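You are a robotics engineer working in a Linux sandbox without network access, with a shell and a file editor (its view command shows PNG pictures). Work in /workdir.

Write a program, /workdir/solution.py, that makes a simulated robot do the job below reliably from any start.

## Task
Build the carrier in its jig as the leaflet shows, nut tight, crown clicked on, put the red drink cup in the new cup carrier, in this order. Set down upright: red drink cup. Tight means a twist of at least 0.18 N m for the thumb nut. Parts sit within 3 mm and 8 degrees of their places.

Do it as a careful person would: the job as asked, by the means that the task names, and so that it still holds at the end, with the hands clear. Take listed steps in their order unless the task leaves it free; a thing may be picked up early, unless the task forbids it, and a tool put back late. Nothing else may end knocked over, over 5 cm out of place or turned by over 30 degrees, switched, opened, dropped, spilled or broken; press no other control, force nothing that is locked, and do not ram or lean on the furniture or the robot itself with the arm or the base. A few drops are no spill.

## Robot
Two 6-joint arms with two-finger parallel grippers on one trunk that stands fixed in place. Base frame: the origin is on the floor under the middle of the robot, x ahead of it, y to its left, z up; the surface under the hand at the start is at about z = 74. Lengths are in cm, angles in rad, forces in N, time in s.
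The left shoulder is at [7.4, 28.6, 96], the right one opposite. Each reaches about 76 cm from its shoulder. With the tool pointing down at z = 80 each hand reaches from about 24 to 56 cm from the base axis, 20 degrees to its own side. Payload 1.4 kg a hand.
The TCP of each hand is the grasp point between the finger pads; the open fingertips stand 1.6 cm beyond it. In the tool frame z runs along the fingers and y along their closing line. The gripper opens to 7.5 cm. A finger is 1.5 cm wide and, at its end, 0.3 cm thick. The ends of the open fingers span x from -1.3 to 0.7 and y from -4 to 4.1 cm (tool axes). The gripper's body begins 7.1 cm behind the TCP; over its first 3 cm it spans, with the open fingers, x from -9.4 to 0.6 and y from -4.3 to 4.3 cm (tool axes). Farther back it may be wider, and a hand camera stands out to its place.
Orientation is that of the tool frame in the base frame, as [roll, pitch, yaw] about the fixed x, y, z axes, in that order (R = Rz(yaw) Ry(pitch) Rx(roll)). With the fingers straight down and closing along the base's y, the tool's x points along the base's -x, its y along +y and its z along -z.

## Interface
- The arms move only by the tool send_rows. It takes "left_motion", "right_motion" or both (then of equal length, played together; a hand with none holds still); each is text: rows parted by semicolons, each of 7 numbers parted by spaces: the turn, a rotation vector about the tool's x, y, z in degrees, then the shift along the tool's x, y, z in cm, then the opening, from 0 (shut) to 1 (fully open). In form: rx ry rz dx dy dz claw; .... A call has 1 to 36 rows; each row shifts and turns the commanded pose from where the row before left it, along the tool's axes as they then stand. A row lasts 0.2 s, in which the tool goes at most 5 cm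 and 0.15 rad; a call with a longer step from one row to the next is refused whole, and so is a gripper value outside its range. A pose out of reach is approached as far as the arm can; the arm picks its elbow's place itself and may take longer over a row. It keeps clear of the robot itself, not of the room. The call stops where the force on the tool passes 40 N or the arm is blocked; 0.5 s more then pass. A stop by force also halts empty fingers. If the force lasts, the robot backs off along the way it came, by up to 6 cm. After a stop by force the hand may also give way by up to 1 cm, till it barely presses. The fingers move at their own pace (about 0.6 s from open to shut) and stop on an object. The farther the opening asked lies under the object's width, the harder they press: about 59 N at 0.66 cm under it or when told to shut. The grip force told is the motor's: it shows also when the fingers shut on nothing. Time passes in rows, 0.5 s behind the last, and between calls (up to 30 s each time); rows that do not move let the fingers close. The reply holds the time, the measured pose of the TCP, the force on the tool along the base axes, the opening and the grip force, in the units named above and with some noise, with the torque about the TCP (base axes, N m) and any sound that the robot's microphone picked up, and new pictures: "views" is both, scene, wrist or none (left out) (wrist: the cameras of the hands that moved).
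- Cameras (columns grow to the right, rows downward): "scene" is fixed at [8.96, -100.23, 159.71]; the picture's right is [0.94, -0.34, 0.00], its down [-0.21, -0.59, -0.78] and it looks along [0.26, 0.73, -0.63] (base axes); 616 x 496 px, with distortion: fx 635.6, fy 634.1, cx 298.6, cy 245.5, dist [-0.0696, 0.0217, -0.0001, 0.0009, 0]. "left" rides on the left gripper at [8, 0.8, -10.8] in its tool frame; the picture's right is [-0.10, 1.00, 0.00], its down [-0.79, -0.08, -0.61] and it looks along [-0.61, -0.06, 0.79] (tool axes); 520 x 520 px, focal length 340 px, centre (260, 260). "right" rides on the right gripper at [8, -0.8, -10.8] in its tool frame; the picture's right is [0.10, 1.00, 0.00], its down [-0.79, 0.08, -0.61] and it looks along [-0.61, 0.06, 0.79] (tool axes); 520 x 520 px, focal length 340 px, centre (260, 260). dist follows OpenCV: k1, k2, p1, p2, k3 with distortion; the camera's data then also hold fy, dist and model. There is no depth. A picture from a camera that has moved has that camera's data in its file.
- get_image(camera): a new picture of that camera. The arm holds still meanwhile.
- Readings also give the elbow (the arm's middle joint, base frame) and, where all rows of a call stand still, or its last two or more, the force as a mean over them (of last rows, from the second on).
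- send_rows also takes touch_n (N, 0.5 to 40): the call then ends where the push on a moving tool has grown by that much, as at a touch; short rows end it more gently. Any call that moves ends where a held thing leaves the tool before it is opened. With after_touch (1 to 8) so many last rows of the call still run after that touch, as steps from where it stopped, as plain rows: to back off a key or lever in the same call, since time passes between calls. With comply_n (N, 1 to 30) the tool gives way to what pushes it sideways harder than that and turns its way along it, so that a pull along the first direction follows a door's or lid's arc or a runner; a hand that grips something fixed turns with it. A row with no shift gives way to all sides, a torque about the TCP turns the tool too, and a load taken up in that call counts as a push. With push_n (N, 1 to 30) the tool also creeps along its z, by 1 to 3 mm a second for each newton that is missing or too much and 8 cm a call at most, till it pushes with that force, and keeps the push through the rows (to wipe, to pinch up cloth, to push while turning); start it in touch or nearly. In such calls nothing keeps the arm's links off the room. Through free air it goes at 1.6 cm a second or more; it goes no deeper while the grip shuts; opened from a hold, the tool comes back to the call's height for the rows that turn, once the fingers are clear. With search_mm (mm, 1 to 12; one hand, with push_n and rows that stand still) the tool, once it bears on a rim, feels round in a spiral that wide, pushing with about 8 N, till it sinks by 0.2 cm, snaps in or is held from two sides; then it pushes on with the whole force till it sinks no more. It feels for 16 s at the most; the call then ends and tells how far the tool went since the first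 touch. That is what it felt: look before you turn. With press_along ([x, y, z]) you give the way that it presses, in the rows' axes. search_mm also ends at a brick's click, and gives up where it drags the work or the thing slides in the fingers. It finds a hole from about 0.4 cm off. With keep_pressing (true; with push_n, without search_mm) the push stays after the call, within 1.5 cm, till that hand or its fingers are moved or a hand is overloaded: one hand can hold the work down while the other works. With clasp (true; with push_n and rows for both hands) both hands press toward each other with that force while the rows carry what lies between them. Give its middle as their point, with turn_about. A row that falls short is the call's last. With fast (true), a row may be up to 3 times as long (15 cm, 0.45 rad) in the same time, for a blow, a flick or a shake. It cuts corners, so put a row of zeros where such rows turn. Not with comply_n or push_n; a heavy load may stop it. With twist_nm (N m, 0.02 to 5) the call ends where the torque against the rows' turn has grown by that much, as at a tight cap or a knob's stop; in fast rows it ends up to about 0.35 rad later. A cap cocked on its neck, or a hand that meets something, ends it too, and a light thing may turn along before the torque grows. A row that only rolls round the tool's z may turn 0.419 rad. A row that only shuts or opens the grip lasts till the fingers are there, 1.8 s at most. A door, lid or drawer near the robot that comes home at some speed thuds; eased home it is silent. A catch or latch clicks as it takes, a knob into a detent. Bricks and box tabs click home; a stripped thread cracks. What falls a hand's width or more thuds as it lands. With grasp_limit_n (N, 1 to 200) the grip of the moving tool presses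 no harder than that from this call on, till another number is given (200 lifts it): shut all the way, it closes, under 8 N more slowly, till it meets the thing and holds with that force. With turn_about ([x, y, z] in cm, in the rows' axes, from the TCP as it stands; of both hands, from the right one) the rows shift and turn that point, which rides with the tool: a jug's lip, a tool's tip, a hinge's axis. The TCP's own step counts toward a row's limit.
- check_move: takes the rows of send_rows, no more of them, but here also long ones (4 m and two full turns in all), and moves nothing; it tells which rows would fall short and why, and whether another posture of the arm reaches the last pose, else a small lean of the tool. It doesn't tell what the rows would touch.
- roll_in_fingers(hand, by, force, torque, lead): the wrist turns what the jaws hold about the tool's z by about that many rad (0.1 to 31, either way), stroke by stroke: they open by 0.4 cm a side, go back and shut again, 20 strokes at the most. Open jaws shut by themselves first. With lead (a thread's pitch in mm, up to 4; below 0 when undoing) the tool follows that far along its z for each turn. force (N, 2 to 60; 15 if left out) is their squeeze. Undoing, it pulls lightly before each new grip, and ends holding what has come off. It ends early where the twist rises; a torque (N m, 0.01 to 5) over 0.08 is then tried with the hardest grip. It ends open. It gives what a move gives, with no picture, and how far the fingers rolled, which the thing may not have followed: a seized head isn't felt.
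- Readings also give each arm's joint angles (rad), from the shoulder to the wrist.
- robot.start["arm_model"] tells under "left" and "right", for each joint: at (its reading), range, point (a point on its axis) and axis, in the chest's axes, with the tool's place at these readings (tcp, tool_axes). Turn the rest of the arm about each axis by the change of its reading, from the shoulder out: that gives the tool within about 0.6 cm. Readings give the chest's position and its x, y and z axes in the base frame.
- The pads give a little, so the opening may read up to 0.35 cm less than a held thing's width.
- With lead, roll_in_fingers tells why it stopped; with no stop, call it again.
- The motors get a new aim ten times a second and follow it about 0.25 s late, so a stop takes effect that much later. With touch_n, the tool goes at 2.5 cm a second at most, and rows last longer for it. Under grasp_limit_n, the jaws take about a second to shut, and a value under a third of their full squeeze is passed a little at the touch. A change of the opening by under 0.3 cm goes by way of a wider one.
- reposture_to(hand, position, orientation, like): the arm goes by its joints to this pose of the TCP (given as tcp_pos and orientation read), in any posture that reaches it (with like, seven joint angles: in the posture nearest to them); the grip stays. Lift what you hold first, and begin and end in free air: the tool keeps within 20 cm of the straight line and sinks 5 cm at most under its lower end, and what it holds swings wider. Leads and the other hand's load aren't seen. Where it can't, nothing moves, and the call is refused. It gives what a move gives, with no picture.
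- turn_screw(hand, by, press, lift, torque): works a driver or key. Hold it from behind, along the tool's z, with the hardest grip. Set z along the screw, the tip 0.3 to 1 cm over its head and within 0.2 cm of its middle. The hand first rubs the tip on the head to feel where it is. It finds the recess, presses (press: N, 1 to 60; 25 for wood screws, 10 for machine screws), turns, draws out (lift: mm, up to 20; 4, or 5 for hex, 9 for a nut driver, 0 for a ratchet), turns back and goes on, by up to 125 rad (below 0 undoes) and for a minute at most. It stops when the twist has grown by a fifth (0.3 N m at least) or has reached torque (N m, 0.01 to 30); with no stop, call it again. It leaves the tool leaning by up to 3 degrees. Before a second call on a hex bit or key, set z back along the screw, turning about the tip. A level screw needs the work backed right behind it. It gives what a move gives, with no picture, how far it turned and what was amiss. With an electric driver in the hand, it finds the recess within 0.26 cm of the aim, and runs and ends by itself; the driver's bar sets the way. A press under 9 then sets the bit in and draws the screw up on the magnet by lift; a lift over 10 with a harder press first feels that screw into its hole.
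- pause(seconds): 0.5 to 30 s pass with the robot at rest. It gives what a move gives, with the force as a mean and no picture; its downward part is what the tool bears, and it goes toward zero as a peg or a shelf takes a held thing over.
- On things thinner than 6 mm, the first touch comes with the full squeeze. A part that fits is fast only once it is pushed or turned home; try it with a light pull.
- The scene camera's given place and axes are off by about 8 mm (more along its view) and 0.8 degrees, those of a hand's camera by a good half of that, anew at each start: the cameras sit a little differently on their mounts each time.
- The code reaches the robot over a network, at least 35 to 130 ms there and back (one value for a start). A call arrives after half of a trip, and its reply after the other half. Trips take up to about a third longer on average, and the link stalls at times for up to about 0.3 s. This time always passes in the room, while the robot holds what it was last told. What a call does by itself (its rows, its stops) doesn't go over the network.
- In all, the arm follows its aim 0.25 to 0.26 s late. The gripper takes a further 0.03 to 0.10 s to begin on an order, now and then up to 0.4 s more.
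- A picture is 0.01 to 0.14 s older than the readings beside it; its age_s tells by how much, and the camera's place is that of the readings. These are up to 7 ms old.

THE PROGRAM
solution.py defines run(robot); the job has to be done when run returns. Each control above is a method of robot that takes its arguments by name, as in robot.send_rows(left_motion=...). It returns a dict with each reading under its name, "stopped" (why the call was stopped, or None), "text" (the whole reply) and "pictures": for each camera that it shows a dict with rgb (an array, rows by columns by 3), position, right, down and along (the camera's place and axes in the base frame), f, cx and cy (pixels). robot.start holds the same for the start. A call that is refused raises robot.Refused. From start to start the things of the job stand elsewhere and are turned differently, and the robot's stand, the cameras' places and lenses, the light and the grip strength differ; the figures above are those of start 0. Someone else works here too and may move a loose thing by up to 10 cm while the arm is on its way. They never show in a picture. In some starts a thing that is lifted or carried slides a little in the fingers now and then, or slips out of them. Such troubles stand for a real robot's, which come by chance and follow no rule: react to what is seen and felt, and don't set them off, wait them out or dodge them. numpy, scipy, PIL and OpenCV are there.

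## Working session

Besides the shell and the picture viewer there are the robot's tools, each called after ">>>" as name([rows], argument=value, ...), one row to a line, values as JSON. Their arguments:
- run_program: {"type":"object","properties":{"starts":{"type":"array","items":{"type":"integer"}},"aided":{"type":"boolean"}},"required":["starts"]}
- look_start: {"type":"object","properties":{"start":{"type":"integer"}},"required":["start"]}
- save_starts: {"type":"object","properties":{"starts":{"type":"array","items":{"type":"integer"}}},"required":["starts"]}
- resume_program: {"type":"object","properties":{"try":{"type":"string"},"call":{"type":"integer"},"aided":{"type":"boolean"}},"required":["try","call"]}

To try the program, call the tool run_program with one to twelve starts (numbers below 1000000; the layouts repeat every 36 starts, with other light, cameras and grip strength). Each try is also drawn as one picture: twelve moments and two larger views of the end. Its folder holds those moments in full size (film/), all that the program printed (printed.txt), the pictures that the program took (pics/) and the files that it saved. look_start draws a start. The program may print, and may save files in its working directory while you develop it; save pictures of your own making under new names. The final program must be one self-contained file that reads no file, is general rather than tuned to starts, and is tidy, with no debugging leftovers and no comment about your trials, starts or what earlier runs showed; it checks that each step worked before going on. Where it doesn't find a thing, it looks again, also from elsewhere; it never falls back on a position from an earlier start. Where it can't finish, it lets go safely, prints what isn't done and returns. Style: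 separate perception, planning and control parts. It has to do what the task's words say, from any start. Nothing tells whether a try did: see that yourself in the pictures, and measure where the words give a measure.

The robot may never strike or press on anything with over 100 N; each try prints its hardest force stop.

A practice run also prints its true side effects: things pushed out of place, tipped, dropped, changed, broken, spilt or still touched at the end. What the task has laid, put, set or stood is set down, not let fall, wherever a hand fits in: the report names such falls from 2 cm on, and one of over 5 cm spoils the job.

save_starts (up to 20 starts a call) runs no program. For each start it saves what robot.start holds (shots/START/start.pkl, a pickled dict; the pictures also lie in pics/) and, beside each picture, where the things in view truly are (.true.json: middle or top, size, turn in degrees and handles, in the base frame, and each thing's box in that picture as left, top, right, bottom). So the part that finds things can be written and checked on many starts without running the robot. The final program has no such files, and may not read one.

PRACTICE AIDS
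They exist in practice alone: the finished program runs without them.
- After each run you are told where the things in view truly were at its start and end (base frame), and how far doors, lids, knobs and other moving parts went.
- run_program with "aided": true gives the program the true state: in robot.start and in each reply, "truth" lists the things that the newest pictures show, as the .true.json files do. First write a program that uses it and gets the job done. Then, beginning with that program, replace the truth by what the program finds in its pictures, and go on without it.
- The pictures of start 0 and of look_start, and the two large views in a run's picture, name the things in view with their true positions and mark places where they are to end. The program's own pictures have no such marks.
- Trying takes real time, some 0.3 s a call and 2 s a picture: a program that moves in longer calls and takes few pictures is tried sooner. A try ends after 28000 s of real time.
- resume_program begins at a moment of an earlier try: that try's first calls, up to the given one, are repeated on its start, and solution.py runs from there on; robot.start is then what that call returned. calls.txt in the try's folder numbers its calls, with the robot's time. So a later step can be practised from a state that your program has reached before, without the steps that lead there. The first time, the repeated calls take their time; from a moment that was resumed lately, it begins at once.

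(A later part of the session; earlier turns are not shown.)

```bash
cd /workdir; ls; wc -l src/*.py dev/*.py; cat src/10_geometry.py src/20_parts.py
```

```text
dev
pics
runs
shots
solution.py
src
start0
   159 src/10_geometry.py
   198 src/20_parts.py
   235 src/30_vision.py
   175 src/40_estimate.py
   247 src/45_sight.py
   195 src/50_plan.py
   151 src/60_arm.py
   218 src/70_job.py
     9 dev/build.py
    22 dev/cal1.py
    19 dev/cal2.py
    13 dev/cal3.py
    26 dev/cal4.py
    46 dev/calib.py
    58 dev/ex.py
    51 dev/exp_control.py
    54 dev/fing.py
    58 dev/fit0.py
    82 dev/hooks.py
    19 dev/joints.py
    61 dev/kin0.py
    46 dev/lib.py
    15 dev/mont.py
    10 dev/ov.py
    63 dev/shape0.py
    27 dev/shape1.py
    15 dev/shape2.py
     9 dev/shapes_p.py
    11 dev/sub.py
     7 dev/t_orient.py
    26 dev/t_plan.py
    16 dev/t_stat.py
    24 dev/t_survey.py
    11 dev/tab.py
     8 dev/zo.py
    10 dev/zoom.py
  2394 total
import itertools
from dataclasses import dataclass, field

import cv2
import numpy as np
from scipy.spatial.transform import Rotation

# ======================================================================================
# Geometry (cm, rad; a pose is a 4 x 4 matrix)
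# ======================================================================================

HANDS = ("left", "right")
X, Y, Z = np.eye(3)
DEG = np.pi / 180
DOWN = np.diag([-1.0, 1.0, -1.0])


def skew(v):
    return np.array([[0, -v[2], v[1]], [v[2], 0, -v[0]], [-v[1], v[0], 0]])


def rot(v):
    """Rotation matrix of a rotation vector."""
    angle = np.sqrt(v[0] * v[0] + v[1] * v[1] + v[2] * v[2])
    if angle < 1e-12:
        return np.eye(3)
    k = skew(np.asarray(v) / angle)
    return np.eye(3) + np.sin(angle) * k + (1 - np.cos(angle)) * k @ k


def rotvec(matrix):
    return Rotation.from_matrix(matrix[..., :3, :3]).as_rotvec()


def pose(position=(0, 0, 0), turn=None):
    result = np.eye(4)
    result[:3, 3] = position
    if turn is not None:
        result[:3, :3] = turn
    return result


def inverse(t):
    return pose(-t[:3, :3].T @ t[:3, 3], t[:3, :3].T)


def apply(t, points):
    return np.asarray(points) @ t[:3, :3].T + t[:3, 3]


def shifted(t, shift):
    return pose(t[:3, 3] + shift, t[:3, :3])


def nudged(t, twist):
    """The pose turned about its own origin by twist[:3] and shifted by twist[3:]."""
    return pose(t[:3, 3] + twist[3:], rot(twist[:3]) @ t[:3, :3])


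def twist_between(a, b):
    return np.r_[rotvec(b[:3, :3] @ a[:3, :3].T), b[:3, 3] - a[:3, 3]]


def unit(v):
    return v / np.maximum(np.linalg.norm(v, axis=-1, keepdims=True), 1e-9)


def heading(t):
    return np.arctan2(t[1, 0], t[0, 0])


def lean(t):
    """Angle between a pose's z and the vertical."""
    return np.arccos(np.clip(t[2, 2], -1, 1))


def wrap(angle, period=2 * np.pi):
    return (angle + period / 2) % period - period / 2


def gap(a, b):
    """Level distance between two poses."""
    return np.hypot(*(a[:2, 3] - b[:2, 3]))


def pointing(yaw, pitch=0.0):
    """Tool axes: fingers down, swung toward the heading yaw by pitch."""
    return rot(yaw * Z) @ rot(-pitch * Y) @ DOWN


class Kinematics:
    """One arm: a turntable, three parallel hinges, then the wrist's yaw and roll."""

    JOINTS = [0, 1, 3, 4, 5, 6]
    SQUARE = np.array([0, 0, np.pi / 2, np.pi / 2, np.pi / 2, 0])

    def __init__(self, start, hand):
        model, chest = start["arm_model"][hand], np.array(start["chest position"])
        self.zero = np.array(model["at"])[self.JOINTS]
        self.low, self.high = np.array(model["range"])[self.JOINTS].T
        self.points = np.array(model["point"])[self.JOINTS] + chest
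        self.axes = unit(np.array(model["axis"])[self.JOINTS])
        axes = Rotation.from_matrix(np.array(model["tool_axes"]).T).as_matrix()
        self.tool = pose(model["tcp"] + chest, axes)
        tool, axes, points = self.chain(self.SQUARE)
        self.base = points[0] * [1, 1, 0]
        self.signs = np.sign([axes[0, 2], 1, 1, 1, axes[4, 0], axes[5, 2]])
        wrist = np.array([points[5, 0], points[5, 1], points[4, 2]])
        self.wrist = apply(inverse(tool), wrist)
        plane = lambda v: v[0] + 1j * v[2]
        self.shoulder = plane(points[1] - self.base)
        self.upper, self.fore = plane(points[2] - points[1]), plane(points[3] - points[2])
        self.neck = plane(wrist - points[3])

    def chain(self, q):
        """The tool's pose, and the direction and a point of each joint's axis."""
        turn, shift, axes, points = np.eye(3), np.zeros(3), [], []
        for axis, point, angle in zip(self.axes, self.points, q - self.zero):
            axes.append(turn @ axis)
            points.append(turn @ point + shift)
            step = rot(axis * angle)
            shift, turn = shift + turn @ (point - step @ point), turn @ step
        return pose(shift, turn) @ self.tool, np.array(axes), np.array(points)

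    def forward(self, q):
        return self.chain(q)[0]

    def jacobian(self, q, point=None):
        """Turn and shift (of the TCP, or of a point that rides with it) per joint angle."""
        tool, axes, points = self.chain(q)
        point = tool[:3, 3] if point is None else point
        return np.vstack([axes.T, np.cross(axes, point - points).T])

    def solve(self, poses):
        """Joint angles for one pose or a stack of them; nan where it is too far."""
        turn = poses[..., :3, :3]
        wrist = poses[..., :3, 3] + turn @ self.wrist - self.base
        swing = np.arctan2(wrist[..., 1], wrist[..., 0])
        cos, sin = np.cos(swing)[..., None], np.sin(swing)[..., None]
        turn = turn @ DOWN
        ahead, across = cos * turn[..., 0, :] + sin * turn[..., 1, :], cos * turn[..., 1, :] - sin * turn[..., 0, :]
        pitch = np.arctan2(ahead[..., 2], turn[..., 2, 2])
        yaw = -np.arcsin(np.clip(across[..., 2], -1, 1))
        roll = np.arctan2(across[..., 0], across[..., 1])
        span = np.hypot(wrist[..., 0], wrist[..., 1]) + 1j * wrist[..., 2]
        span = span - self.shoulder - self.neck * np.exp(-1j * pitch)
        a, b = abs(self.upper), abs(self.fore)
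        with np.errstate(invalid="ignore"):
            bend = np.arccos((abs(span) ** 2 - a * a - b * b) / (2 * a * b))
            elbow = bend + np.angle(self.fore / self.upper)
            shoulder = -np.angle(span / (self.upper + self.fore * np.exp(-1j * elbow)))
        angles = np.stack([swing, shoulder, elbow, pitch - shoulder - elbow, yaw, roll], -1)
        return self.SQUARE + angles * self.signs

    def room(self, q):
        """Angle left to the nearest joint limit; a stretched elbow counts as a limit."""
        low = np.maximum(self.low, [-1.7, -1.0, 0.36, -9, 0.6, -9])
        high = np.minimum(self.high, [1.7, 9, 2.7, 9, 2.54, 9])
        return np.nan_to_num(np.minimum(q - low, high - q).min(-1), nan=-1.0)


# ======================================================================================
# What the parts and the gripper look like
# ======================================================================================

TABLE = 74.0


class Outline:
    """A convex level contour: points on it, their outward normals, and bounding lines."""

    def __init__(self, points, normals, at, radius=None, corners=()):
        self.points, self.normals, self.at, self.radius = points + at, normals, np.array(at, float), radius
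        self.corners = corners
        angles = np.arange(24) * 15 * DEG
        self.sides = np.c_[np.cos(angles), np.sin(angles)]
        self.reach = (self.points @ self.sides.T).max(0)


def circle(radius, at=(0, 0)):
    count = int(np.clip(radius * 20, 20, 72))
    angles = (np.arange(count) + 0.5) * 2 * np.pi / count
    normals = np.c_[np.cos(angles), np.sin(angles)]
    return Outline(radius * normals, normals, at, radius)


def box(length, width, at=(0, 0), corner=0.0):
    points, normals = [], []
    for normal, half, side in (((1, 0), length / 2, width), ((0, 1), width / 2, length)):
        count = int(np.clip(side * 4, 3, 22))
        along = ((np.arange(count) + 0.5) / count - 0.5) * (side - 2 * corner)
        row = half * np.array(normal) + along[:, None] * normal[::-1]
        points += [row, -row]
        normals += [np.tile(normal, (count, 1)), -np.tile(normal, (count, 1))]
    corners = [] if corner else [np.array(signs) * (length, width) / 2 for signs in itertools.product((-1, 1), repeat=2)]
    return Outline(np.vstack(points), np.vstack(normals).astype(float), at, corners=corners)


def cut_circle(radius, width):
    """A circle with two flats that face along x."""
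    arcs, flats = circle(radius), box(width, 2 * np.sqrt(radius ** 2 - width ** 2 / 4))
    on_arc, on_flat = abs(arcs.points[:, 0]) < width / 2, flats.normals[:, 0] != 0
    return Outline(np.vstack([arcs.points[on_arc], flats.points[on_flat]]),
                   np.vstack([arcs.normals[on_arc], flats.normals[on_flat]]), (0, 0))


@dataclass
class Solid:
    """An outline drawn up from one height to another, growing by flare on the way.

    tone tells how its inside differs from what surrounds it in a picture."""
    outline: Outline
    bottom: float
    top: float
    tone: str = None
    holes: tuple = ()
    flare: float = 0.0
    creases: bool = True
    weight: float = 1.0

    def __post_init__(self):
        slope = self.flare / (self.top - self.bottom)
        sides = np.c_[self.outline.sides, np.full(len(self.outline.sides), -slope)]
        self.slope = slope
        self.normals = np.vstack([sides, Z, -Z])
        self.offsets = np.r_[self.outline.reach - slope * self.bottom, self.top, -self.bottom]

    def depth(self, points):
        """How far points lie inside it (below zero: outside)."""
        depth = (self.offsets - points @ self.normals.T).min(-1)
        for hole in self.holes:
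            depth = np.minimum(depth, -(hole.offsets - points @ hole.normals.T)[..., :-2].min(-1)
                               + 9 * (points[..., 2] < hole.bottom - 1e-3))
        return depth

    def span(self, points, rays, margin):
        """Where the lines from points along rays enter and leave it."""
        left, rate = self.offsets + margin - points @ self.normals.T, rays @ self.normals.T
        at = left / np.where(abs(rate) < 1e-9, 1e-9, rate)
        return np.where(rate < 0, at, 0).max(1), np.where(rate >= 0, at, 1e3).min(1)

    def hides(self, points, eye):
        rays = unit(eye - points)
        enter, leave = self.span(points, rays, -0.05)
        length = leave - enter
        for hole in self.holes:
            hole_enter, hole_leave = hole.span(points, rays, 0.03)
            length -= np.maximum(np.minimum(leave, hole_leave) - np.maximum(enter, hole_enter), 0)
        return length > 0.03

    def contours(self, eye):
        """Its edges as seen from eye: (points, tangents, outward directions, tone, weight)."""
        outline, found = self.outline, []
        for z, up in ((self.bottom, -1), (self.top, 1)):
            points, tangents, side = self.rim(z)
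            cap_shows, side_shows = (eye[2] - z) * up > 0, ((eye - points) * side).sum(1) > 0
            profile, crease = side_shows != cap_shows, side_shows & cap_shows & self.creases
            out = side + up * Z
            found.append((points[profile], tangents[profile], out[profile], self.tone, 1.0))
            found.append((points[crease], tangents[crease], out[crease], "any", 0.4))
            for hole in self.holes:
                if cap_shows and hole.bottom <= z <= hole.top and hole.tone:
                    points, tangents, side = hole.rim(z)
                    keep = np.ones(len(points), bool)
                    for other in self.holes:
                        keep &= (other is hole) | (other.depth(points - up * 0.2 * Z) < -0.05)
                    found.append((points[keep], tangents[keep], side[keep], hole.tone, -0.7))
        count = int(np.clip((self.top - self.bottom) * 3.5, 0, 10))
        rises = (np.arange(count) + 0.5) / max(count, 1) * (self.top - self.bottom)
        for corner in outline.corners:
            faces = np.sign(corner) * (eye[:2] - outline.at - corner) > 0
            if faces[0] != faces[1]:
                points = np.r_[outline.at + corner, self.bottom] + rises[:, None] * Z
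                out = np.r_[np.sign(corner), 0]
                found.append((points, np.tile(Z, (count, 1)), np.tile(out, (count, 1)), self.tone, 1.0))
        if outline.radius:
            toward = eye[:2] - outline.at
            cosine = (outline.radius + self.slope * (eye[2] - self.bottom)) / max(np.hypot(*toward), 1e-6)
            for sign in (-1, 1) if abs(cosine) < 0.97 else ():
                out = rot((np.arctan2(toward[1], toward[0]) + sign * np.arccos(cosine)) * Z) @ X
                tangent = Z + self.slope * out
                points = np.r_[outline.at, self.bottom] + outline.radius * out + rises[:, None] * tangent
                found.append((points, np.tile(tangent, (count, 1)), np.tile(out, (count, 1)), self.tone, 1.0))
        return [(*contour[:4], contour[4] * self.weight) for contour in found if self.tone]

    def rim(self, z):
        outline, count = self.outline, len(self.outline.points)
        points = np.c_[outline.points + outline.normals * self.slope * (z - self.bottom), np.full(count, z)]
        tangents = np.c_[-outline.normals[:, 1], outline.normals[:, 0], np.zeros(count)]
        return points, tangents, np.c_[outline.normals, np.full(count, -self.slope)]


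@dataclass
class Shape:
    """A part, with its origin in the middle of its underside. Turned by period it looks the same."""
    solids: list
    radius: float
    height: float
    period: float = 0.0
    colour: str = None

    @property
    def flat(self):
        """The jig and the boards, on which other things lie."""
        return self.radius > 7


SHAPES = {
    "jig": Shape([Solid(box(15, 15, corner=1.0), 0, 1.5, "blue", (
        Solid(circle(5.2), 1.2, 1.5, "dark"), Solid(box(2.4, 1.05, (6.3, 0)), 1.2, 1.5)))],
        7.5, 1.5, np.pi / 2, "blue"),
    "sole board": Shape([Solid(box(24, 26, corner=0.8), 0, 1.2, "dark", creases=False)], 13, 1.2, np.pi),
    "crown board": Shape([Solid(box(24, 15, corner=0.8), 0, 1.2, "dark", creases=False)], 10, 1.2, np.pi),
    "sole": Shape([Solid(circle(5.0), 0.24, 0.38, "brown", creases=False),
                   Solid(box(1.55, 2.15), 0.4, 2.65, "any", weight=0.6),
                   Solid(circle(0.4), 2.65, 5.0, "any", creases=False),
                   Solid(box(0.7, 0.85, (5.35, 0)), 0.2, 0.4, "any", creases=False, weight=0.7),
                   Solid(box(0.9, 0.85, (6.15, 0)), 0.2, 2.4, "any", weight=0.6)], 5.0, 5.1, 2 * np.pi, "brown"),
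    "ballast": Shape([Solid(cut_circle(4.3, 5.2), 0, 1.0, "any", (
        Solid(circle(0.85, (0, 2.6)), 0, 1.0, "any"), Solid(circle(0.85, (0, -2.6)), 0, 1.0, "any"),
        Solid(box(1.7, 2.3), 0, 1.0, "any")))], 4.3, 1.0, np.pi),
    "magnet": Shape([Solid(circle(0.8), 0.1, 1.9, "red")], 0.8, 2.0, colour="red"),
    "shell": Shape([Solid(circle(5.36), 0, 4.0, "light", (
        Solid(circle(4.96), 2.5, 4.0, "any"), Solid(circle(4.96), 0, 2.25))),
        Solid(circle(4.96), 2.25, 2.5, "none", (Solid(circle(0.44), 2.25, 2.5, "dark"),), creases=False)], 5.36, 4.0),
    "washer": Shape([Solid(circle(1.6), 0, 0.4, "green", (Solid(circle(0.45), 0, 0.4, "any"),), creases=False)],
                    1.6, 0.4, colour="green"),
    "nut": Shape([Solid(circle(0.8), 0, 0.7, "gold", (Solid(circle(0.4), 0, 0.7, "any"),)),
                  Solid(circle(1.3), 0.7, 1.6, "gold", (Solid(circle(0.4), 0.7, 1.6, "any"),))],
                 1.3, 1.6, colour="gold"),
    "crown": Shape([Solid(circle(4.87), 0, 1.5, "light"),
                    Solid(circle(4.06), 1.5, 3.6, "any", (Solid(circle(3.0), 2.6, 3.6, "any", flare=0.8),))],
                   4.87, 3.6),
    "cup": Shape([Solid(circle(2.7), 0.2, 6.05, "dark", flare=0.6, creases=False),
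                  Solid(circle(3.5), 6.05, 8.2, None, (Solid(circle(3.4), 6.05, 8.2, flare=0.25),), flare=0.35)],
                 3.85, 8.2, colour="red"),
}

# The right hand's camera and the contours of its fingers, in tool axes; the left hand is its mirror image.
# A contour runs from the finger's outer base over its tip to its inner base; y counts from the pad.
CAMERA = pose((7.97, -0.78, -10.77), Rotation.from_matrix(np.array(
    [[0.0975, 0.9952, 0.0], [-0.7869, 0.0772, -0.6122], [-0.6093, 0.0596, 0.7907]]).T).as_matrix())
FINGERS = np.array([
    [(0.57, -2.31, -4.89), (0.54, -0.71, -0.99), (0.43, -0.26, 1.95), (0.46, 0.04, 1.75),
     (-0.57, 0.04, 1.75), (-1.96, 0.01, 0.42), (-4.43, -0.13, -2.67)],
    [(0.61, 2.51, -5.24), (0.57, 0.80, -1.0), (0.41, 0.41, 1.99), (0.48, 0.06, 1.71),
     (-0.56, 0.05, 1.68), (-1.96, 0.05, 0.07), (-4.34, 0.19, -2.75)]])
FULL_OPENING = 7.5


def camera_mount(hand):
    return CAMERA if hand == "right" else np.diag([1, -1, 1, 1]) @ CAMERA @ np.diag([-1, 1, 1, 1])


def finger_contours(hand, width):
    contours = FINGERS + np.array([-1, 1])[:, None, None] * width / 2 * Y
    return contours if hand == "right" else contours * [1, -1, 1]
```

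```bash
cd /workdir; cat src/30_vision.py src/40_estimate.py
```

```text
# ======================================================================================
# Perception: pictures, and fitting a shape's edges to them
# ======================================================================================

def sample(image, at):
    at = at.astype(np.float32)
    return cv2.remap(image, at[..., 0], at[..., 1], cv2.INTER_LINEAR, borderMode=cv2.BORDER_REPLICATE)


def ramp(value, low, high):
    return np.clip((value - low) / (high - low), 0, 1)


class Picture:
    """A hand camera's picture, white-balanced on the grey gripper that it always shows."""

    def __init__(self, data, hand, width):
        self.hand, self.width, self.rgb = hand, width, data["rgb"]
        self.focal, self.centre = data["f"], np.array([data["cx"], data["cy"]]) - 0.5
        rgb = self.rgb.astype(np.float32)
        self.colours = cv2.GaussianBlur(rgb, (0, 0), 0.7)
        grey = np.median(cv2.blur(rgb[-80:-10, 130:-130], (7, 7)).reshape(-1, 3), 0) + 1
        balanced = cv2.GaussianBlur(rgb, (0, 0), 1.0) * (grey[1] / grey)
        logs = np.log(balanced + 8)
        self.red, self.blue = logs[..., 0] - logs[..., 1], logs[..., 2] - logs[..., 1]
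        self.light = np.log(self.colours.mean(2) + 15)
        self.grain = np.percentile(np.linalg.norm(np.diff(cv2.blur(self.colours, (1, 3)), axis=1), axis=2), 40)
        self.tones, self.fields = {}, {}
        self.free = np.ones(rgb.shape[:2], np.uint8)

    def project(self, camera, points):
        local = (points - camera[:3, 3]) @ camera[:3, :3]
        return local[..., :2] / np.maximum(local[..., 2:], 0.5) * self.focal + self.centre

    def on_level(self, camera, pixel, z):
        """The point at height z that shows at a pixel; None above the horizon."""
        ray = camera[:3, :3] @ np.r_[(pixel - self.centre) / self.focal, 1]
        return camera[:3, 3] + ray * (z - camera[2, 3]) / ray[2] if ray[2] < -0.2 else None

    def mask_gripper(self, mount):
        hidden = np.zeros_like(self.free)
        for finger in finger_contours(self.hand, self.width):
            pad = finger[3, 1]
            root = [(0.55, pad, -1.0), (0.6, pad, -7.0), (-6.0, pad, -5.0), finger[0] * [1, 1.12, 1.3]]
            for points in (np.vstack([finger[1:6], root[:1]]), np.vstack([finger[[0, 1, 5, 6]], root])):
                cv2.fillConvexPoly(hidden, cv2.convexHull(self.project(mount, points).astype(np.int32)), 1)
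        hidden[int(self.project(mount, np.array([-4.4, 0, -2.9]))[1]):] = 1
        self.free = 1 - cv2.dilate(hidden, np.ones((7, 7), np.uint8))
        self.free[:4] = self.free[:, :4] = self.free[:, -4:] = 0

    def shows(self, pixels):
        index = np.clip(np.round(pixels), 0, len(self.free) - 1).astype(int)
        return self.free[index[..., 1], index[..., 0]] > 0

    def tone(self, name):
        """A map that is high inside a thing of that tone; a step of one is a clear edge."""
        if name not in self.tones:
            red, blue = self.red, self.blue
            self.tones[name] = {
                "blue": lambda: ramp(blue - red, 0.25, 0.6),
                "green": lambda: ramp(np.minimum(-red, -blue), 0.15, 0.5),
                "red": lambda: ramp(red + np.minimum(blue + 0.3, 0), 0.3, 0.8),
                "brown": lambda: ramp(np.minimum(2 * red, -blue), 0.08, 0.27) * ramp(red - blue, 1.0, 0.8),
                "gold": lambda: ramp(-blue, 0.3, 0.75) * ramp(red, -0.15, 0.0) * ramp(red + blue, -0.1, -0.4),
                "dark": lambda: -5 * self.light,
                "light": lambda: 7 * self.light,
                "any": lambda: 7 * self.light,
            }[name]().astype(np.float32)
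        return self.tones[name]

    def field(self, name):
        """The direction in which a tone falls, near clear edges, spread over a few pixels."""
        if name not in self.fields:
            smooth = cv2.GaussianBlur(self.tone(name), (0, 0), 1.5)
            slope = np.dstack([cv2.Sobel(smooth, cv2.CV_32F, *order) for order in ((1, 0), (0, 1))]) / -8
            self.fields[name] = slope / np.sqrt((slope ** 2).sum(2, keepdims=True) + 0.06 ** 2) * self.free[..., None]
        return self.fields[name]

    def blobs(self, name):
        """Middle and area of each patch of a colour."""
        mask = ((self.tone(name) > 0.6) & (self.free > 0)).astype(np.uint8)
        count, _, stats, middles = cv2.connectedComponentsWithStats(mask)
        return [(middles[i], stats[i, cv2.CC_STAT_AREA]) for i in range(1, count)]


class Edges:
    """Points on the edges that a camera should see of something, and how they lie in its picture.

    A weight below zero marks the rim of a hole."""

    def __init__(self, picture, camera, contours, place, blockers=(), masked=True):
        contours = [c for c in contours if len(c[0]) and c[3] != "none"]
        points = apply(place, np.vstack([c[0] for c in contours]))
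        tangents, outward = (np.vstack([c[i] for c in contours]) @ place[:3, :3].T for i in (1, 2))
        tones, weights = (np.concatenate([[c[i]] * len(c[0]) for c in contours]) for i in (3, 4))
        pixels = picture.project(camera, points)
        along = unit(picture.project(camera, points + 0.01 * tangents) - pixels)
        normals = np.c_[along[:, 1], -along[:, 0]]
        normals *= np.where(((picture.project(camera, points + 0.01 * outward) - pixels) * normals).sum(1) < 0, -1, 1)[:, None]
        keep = picture.shows(pixels) if masked else (abs(pixels - picture.centre) < picture.centre - 4).all(1)
        for shape, where in blockers:
            local = inverse(where)
            ahead, eye = apply(local, points), apply(local, camera[:3, 3])
            for solid in shape.solids:
                keep &= ~solid.hides(ahead, eye)
        self.picture, self.camera, self.origin = picture, camera, place[:3, 3]
        self.share = abs(weights[keep]).sum() / abs(weights).sum()
        self.points, self.pixels, self.normals = points[keep], pixels[keep], normals[keep]
        self.tones, self.weights, self.outer = tones[keep], abs(weights[keep]), weights[keep] > 0.5

    def join(self, others, origin):
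        for name in ("points", "pixels", "normals", "tones", "weights", "outer"):
            setattr(self, name, np.concatenate([getattr(edges, name) for edges in [self, *others]]))
        self.origin = origin
        return self

    def slopes(self):
        """Pixels along each normal per turn and shift of the thing, and per blur that swells it."""
        local = apply(inverse(self.camera), self.points)
        pull = np.c_[self.normals, -(self.normals * local[:, :2]).sum(1) / local[:, 2]] / local[:, 2:]
        pull = self.picture.focal * pull @ self.camera[:3, :3].T
        return np.c_[np.cross(self.points - self.origin, pull), pull, self.outer]

    def scan(self, shifts, limit=70):
        """How well the picture agrees with the edges, for each of many shifts in space."""
        pick = np.unique(np.linspace(0, len(self.points) - 1, limit).astype(int))
        moved = (self.points[pick, None] + shifts).astype(np.float32)
        pixels, total = self.picture.project(self.camera.astype(np.float32), moved), 0
        for tone in set(self.tones[pick]):
            rows = self.tones[pick] == tone
            field = sample(self.picture.field(tone), pixels[rows])
            normals = self.normals[pick][rows].astype(np.float32)
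            agree = field[..., 0] * normals[:, :1] + field[..., 1] * normals[:, 1:]
            agree = agree * agree * agree
            total = total + self.weights[pick][rows] @ (abs(agree) if tone == "any" else np.maximum(agree, -0.2))
        return total / self.weights[pick].sum()

    def measure(self, reach):
        """Distance along each normal to the likeliest edge in the picture, and how clear that is."""
        steps = np.arange(-np.ceil(reach) - 2.5, np.ceil(reach) + 2.6, 0.5)
        line = self.pixels[:, None] + steps[:, None] * self.normals[:, None]
        aside = np.c_[-self.normals[:, 1], self.normals[:, 0]][:, None]
        left, middle, right = (sample(self.picture.colours, line + k * aside) for k in (-1.2, 0, 1.2))
        profile = (left + middle + right) / 3
        rise = np.linalg.norm(profile[:, 5:-3] - profile[:, 3:-5], axis=2)
        slant = np.linalg.norm(left - right, axis=2)[:, 4:-4] / 2.4
        clear = rise ** 2 / (rise ** 2 + (1.5 + 2.5 * self.picture.grain) ** 2 + 3 * slant ** 2)
        for tone in set(self.tones) - {"any"}:
            rows = self.tones == tone
            values = sample(self.picture.tone(tone), line[rows])
            clear[rows] *= ramp(values[:, :-8] - values[:, 8:], 0, 0.5)
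        clear[:, 1:-1] *= (rise[:, 1:-1] >= rise[:, 2:]) & (rise[:, 1:-1] >= rise[:, :-2])
        clear[:, [0, -1]] = 0
        steps = steps[4:-4]
        best = np.clip((clear * (rise + 5) ** 0.4 * np.exp(-(steps / reach) ** 2)).argmax(1), 1, len(steps) - 2)
        rows = np.arange(len(best))
        before, peak, after = (rise[rows, best + k] for k in (-1, 0, 1))
        fine = np.clip(0.5 * (before - after) / np.minimum(before - 2 * peak + after, -1e-6), -1, 1)
        return steps[best] + 0.5 * fine, clear[rows, best]


@dataclass
class Fit:
    """A fitted twist, as a multiple of the prior's root, with what is left of the prior's spread."""
    steps: np.ndarray
    spread: np.ndarray
    twist: np.ndarray
    support: float
    share: float

    @property
    def surprise(self):
        return self.steps @ self.steps

    @property
    def merit(self):
        return self.support + 0.2 * self.share - 0.005 * self.surprise


def fit_edges(edges_at, root):
    """Find the twist that lays edges_at(twist) on the picture; root is a root of its prior covariance."""
    edges = edges_at(np.zeros(6))
    if len(edges.points) < 8:
        return None
    sight = edges.points.mean(0) - edges.camera[:3, 3]
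    across = np.linalg.svd(sight[None])[2][1:]
    pixel = np.linalg.norm(sight) / edges.picture.focal
    pull = across @ np.c_[-skew(edges.points.mean(0) - edges.origin), np.eye(3)] @ root
    spread = pull @ pull.T + (0.3 * pixel) ** 2 * np.eye(2)
    gain = pull.T @ np.linalg.inv(spread)
    slopes = edges.slopes()[:, :6] @ root
    reach = np.clip(2.5 + 2 * np.sqrt((slopes @ (np.eye(6) - gain @ pull) * slopes).sum(1).mean()), 3, 14)
    extent, starts = min(3.5 * np.sqrt(np.linalg.eigvalsh(spread)[-1]), 3.0), [np.zeros(2)]
    if extent > 3 * pixel:
        line = np.linspace(-extent, extent, min(int(extent / pixel) * 2 + 1, 41))
        grid = np.array(np.meshgrid(line, line)).reshape(2, -1).T
        score, starts = edges.scan(grid @ across) - 0.008 * (grid @ np.linalg.inv(spread) * grid).sum(1), []
        floor = score.max() - 0.25
        while len(starts) < 3 and score.max() > floor:
            starts.append(grid[score.argmax()])
            score[np.linalg.norm(grid - starts[-1], axis=1) < 4.5 * pixel] = -9
    best = None
    for start in starts:
        fit = refine(edges_at, root, np.r_[gain @ start, 0], reach)
        if fit and (best is None or fit.merit > best.merit):
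            best = fit
        if best and best.support > 0.88:
            break
    return best


def refine(edges_at, root, steps, reach):
    """Gauss-Newton with a narrowing search. The seventh step is how much blur swells the thing."""
    scale = np.block([[root, np.zeros((6, 1))], [np.zeros((1, 6)), 0.25]])
    while True:
        edges = edges_at(root @ steps[:6])
        if len(edges.points) < 8:
            return None
        offsets, clear = edges.measure(reach)
        slopes = edges.slopes() @ scale
        wanted = offsets + slopes[:, :6] @ steps[:6]
        trust = edges.weights * clear * min(1, 60 / len(offsets)) / max(0.4, reach / 8) ** 2
        for width in (reach, reach / 2, reach / 3):
            weights = trust / (1 + ((wanted - slopes @ steps) / width) ** 2) ** 2
            information = np.eye(7) + slopes.T @ (slopes * weights[:, None])
            steps = np.linalg.solve(information, slopes.T @ (weights * wanted))
        if reach < 2.3:
            break
        reach = max(0.7 * reach, 2.0)
    fits = (abs(wanted - slopes @ steps) < 1.1) * ramp(clear, 0.1, 0.5)
    weights = edges.weights ** 2
    return Fit(steps[:6], np.linalg.inv(information)[:6, :6], root @ steps[:6],
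               fits @ weights / weights.sum(), edges.share)


# ======================================================================================
# Perception: one Kalman filter for the arms' errors and the places of all things
# ======================================================================================

@dataclass(eq=False)
class Thing:
    """pose is in the base frame, or in the tool frame while a hand holds the thing."""
    name: str
    shape: Shape
    slots: slice
    pose: np.ndarray = None
    holder: str = None
    sightings: int = 0
    misses: int = 0
    built: bool = False


class Estimate:
    """The joints read a little wrong: by an offset, by their play, and by an error that wanders."""

    OFFSET, PLAY, WANDER, BASE, MOUNT = slice(0, 6), slice(6, 12), slice(12, 18), slice(18, 21), slice(21, 27)
    WANDER_SIZE = 0.13 * DEG
    ARM_SPREAD = np.r_[np.array([1.2, 1.5, 2, 2.5, 2.5, 2.5]) * DEG, [0.08 * DEG] * 6, [WANDER_SIZE] * 6,
                       1.2, 1.2, 0.8, [0.4 * DEG] * 3, 0.4, 0.3, 0.5]
    NAMES = ("jig", "sole board", "crown board", "sole", "shell", "ballast", "crown", "cup",
             "magnet 1", "magnet 2", "washer", "nut")

    def __init__(self, start):
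        size = len(self.ARM_SPREAD)
        self.kinematics = {hand: Kinematics(start, hand) for hand in HANDS}
        self.slots = {hand: np.arange(size) + i * size for i, hand in enumerate(HANDS)}
        self.errors = {hand: np.zeros(size) for hand in HANDS}
        self.joints = {hand: self.kinematics[hand].zero for hand in HANDS}
        self.side = {hand: np.zeros(6) for hand in HANDS}
        self.things = {}
        for i, name in enumerate(self.NAMES):
            first = 2 * size + 6 * i
            self.things[name] = Thing(name, SHAPES[name.rstrip(" 12")], slice(first, first + 6))
        self.covariance = np.diag(np.r_[self.ARM_SPREAD, self.ARM_SPREAD, np.ones(6 * len(self.NAMES))] ** 2)
        for hand in HANDS:
            self.errors[hand][self.PLAY] = -np.array([0.1, 0.05, 0.05, 0.05, 0.1, 0.1]) * DEG

    def __getitem__(self, name):
        return self.things[name]

    def known(self):
        return [thing for thing in self.things.values() if thing.pose is not None]

    # ---- the arms

    def moved(self, hand, joints):
        travel = joints - self.joints[hand]
        self.joints[hand] = joints
        self.side[hand] = np.clip(self.side[hand] + travel / (0.12 * DEG), -1, 1)
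        kept = np.exp(-(abs(travel) + 0.3 * abs(travel).max()) / (8 * DEG) - 0.01)
        slots = self.slots[hand][self.WANDER]
        self.errors[hand][self.WANDER] *= kept
        self.covariance[slots] *= kept[:, None]
        self.covariance[:, slots] *= kept
        self.covariance[slots, slots] += (1 - kept ** 2) * self.WANDER_SIZE ** 2
        slots = self.slots[hand][self.OFFSET]
        self.covariance[slots, slots] += abs(travel).mean() * (0.1 * DEG) ** 2

    def joint_error(self, hand):
        errors = self.errors[hand]
        return errors[self.OFFSET] + errors[self.PLAY] * self.side[hand] + errors[self.WANDER]

    def tool(self, hand, joints=None):
        """Where the tool truly is at these readings (left out: the newest)."""
        joints = self.joints[hand] if joints is None else joints
        return shifted(self.kinematics[hand].forward(joints + self.joint_error(hand)), self.errors[hand][self.BASE])

    def readings(self, hand, tools):
        """What the joints read when the tool truly has this pose (or these poses)."""
        tools = tools.copy()
        tools[..., :3, 3] -= self.errors[hand][self.BASE]
        return self.kinematics[hand].solve(tools) - self.joint_error(hand)

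    def mount(self, hand):
        return nudged(camera_mount(hand), self.errors[hand][self.MOUNT])

    def camera(self, hand):
        return self.tool(hand) @ self.mount(hand)

    def place(self, thing):
        return self.tool(thing.holder) @ thing.pose if thing.holder else thing.pose

    # ---- how the filter's errors turn and shift a point

    def tool_rows(self, hand, point):
        rows, slots = np.zeros((6, len(self.covariance))), self.slots[hand]
        joints = self.kinematics[hand].jacobian(self.joints[hand] + self.joint_error(hand),
                                                point - self.errors[hand][self.BASE])
        rows[:, slots[self.OFFSET]] = rows[:, slots[self.WANDER]] = joints
        rows[:, slots[self.PLAY]] = joints * self.side[hand]
        rows[3:, slots[self.BASE]] = np.eye(3)
        return rows

    def camera_rows(self, hand, point):
        rows, turn = self.tool_rows(hand, point), self.tool(hand)[:3, :3]
        lever = skew(point - self.camera(hand)[:3, 3])
        rows[:, self.slots[hand][self.MOUNT]] = np.block([[turn, np.zeros((3, 3))], [-lever @ turn, turn]])
        return rows

    def thing_rows(self, thing):
        if thing.holder:
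            rows = self.tool_rows(thing.holder, self.place(thing)[:3, 3])
            rows[:, thing.slots] = np.kron(np.eye(2), self.tool(thing.holder)[:3, :3])
        else:
            rows = np.zeros((6, len(self.covariance)))
            rows[:, thing.slots] = np.eye(6)
        return rows

    def doubt(self, rows):
        return rows @ self.covariance @ rows.T

    # ---- updates

    def correct(self, change):
        for hand in HANDS:
            self.errors[hand] += change[self.slots[hand]]
        for thing in self.known():
            thing.pose = nudged(thing.pose, change[thing.slots])

    def absorb(self, rows, root, fit):
        gain = np.linalg.solve(root, rows @ self.covariance).T
        self.covariance -= gain @ (np.eye(6) - fit.spread) @ gain.T
        self.correct(gain @ fit.steps)

    def impose(self, rows, change, spread, wary=True):
        """Take in that rows @ errors = change, give or take spread, unless that is far-fetched."""
        total = self.doubt(rows) + np.diag(np.square(spread))
        if wary and change @ np.linalg.solve(total, change) > 16 + 2 * len(change):
            return False
        gain = np.linalg.solve(total, rows @ self.covariance).T
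        self.covariance -= gain @ total @ gain.T
        self.correct(gain @ change)
        return True

    def set(self, thing, place, spread):
        """Begin anew with a thing."""
        thing.pose, thing.holder, thing.sightings, thing.misses = place, None, 0, 0
        self.covariance[thing.slots] = self.covariance[:, thing.slots] = 0
        self.loosen(thing, spread)

    def loosen(self, thing, spread):
        self.covariance[thing.slots, thing.slots] += np.diag(np.square(spread))

    def jostle(self, sideways, turn):
        """What is built may have shifted and turned in the jig, all as one."""
        ways = np.zeros((len(self.covariance), 3))
        for thing in self.known():
            if thing.built:
                ways[thing.slots, 0] = turn * np.r_[Z, np.cross(Z, thing.pose[:3, 3] - self["sole"].pose[:3, 3])]
                ways[thing.slots][3:5, 1:] = sideways * np.eye(2)
        self.covariance += ways @ ways.T

    def relative_rows(self, thing, base):
        lever = np.eye(6)
        lever[3:, :3] = -skew(self.place(thing)[:3, 3] - base.pose[:3, 3])
        return self.thing_rows(thing) - lever @ self.thing_rows(base)

    def hand_over(self, thing, holder):
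        """From now on the thing rides with that hand, or with None stays where it is."""
        place, rows = self.place(thing), self.thing_rows(thing)
        if holder:
            tool = self.tool(holder)
            rows = np.kron(np.eye(2), tool[:3, :3].T) @ (rows - self.tool_rows(holder, place[:3, 3]))
            place = inverse(tool) @ place
        change = np.eye(len(self.covariance))
        change[thing.slots] = rows
        self.covariance = change @ self.covariance @ change.T
        thing.pose, thing.holder = place, holder
```

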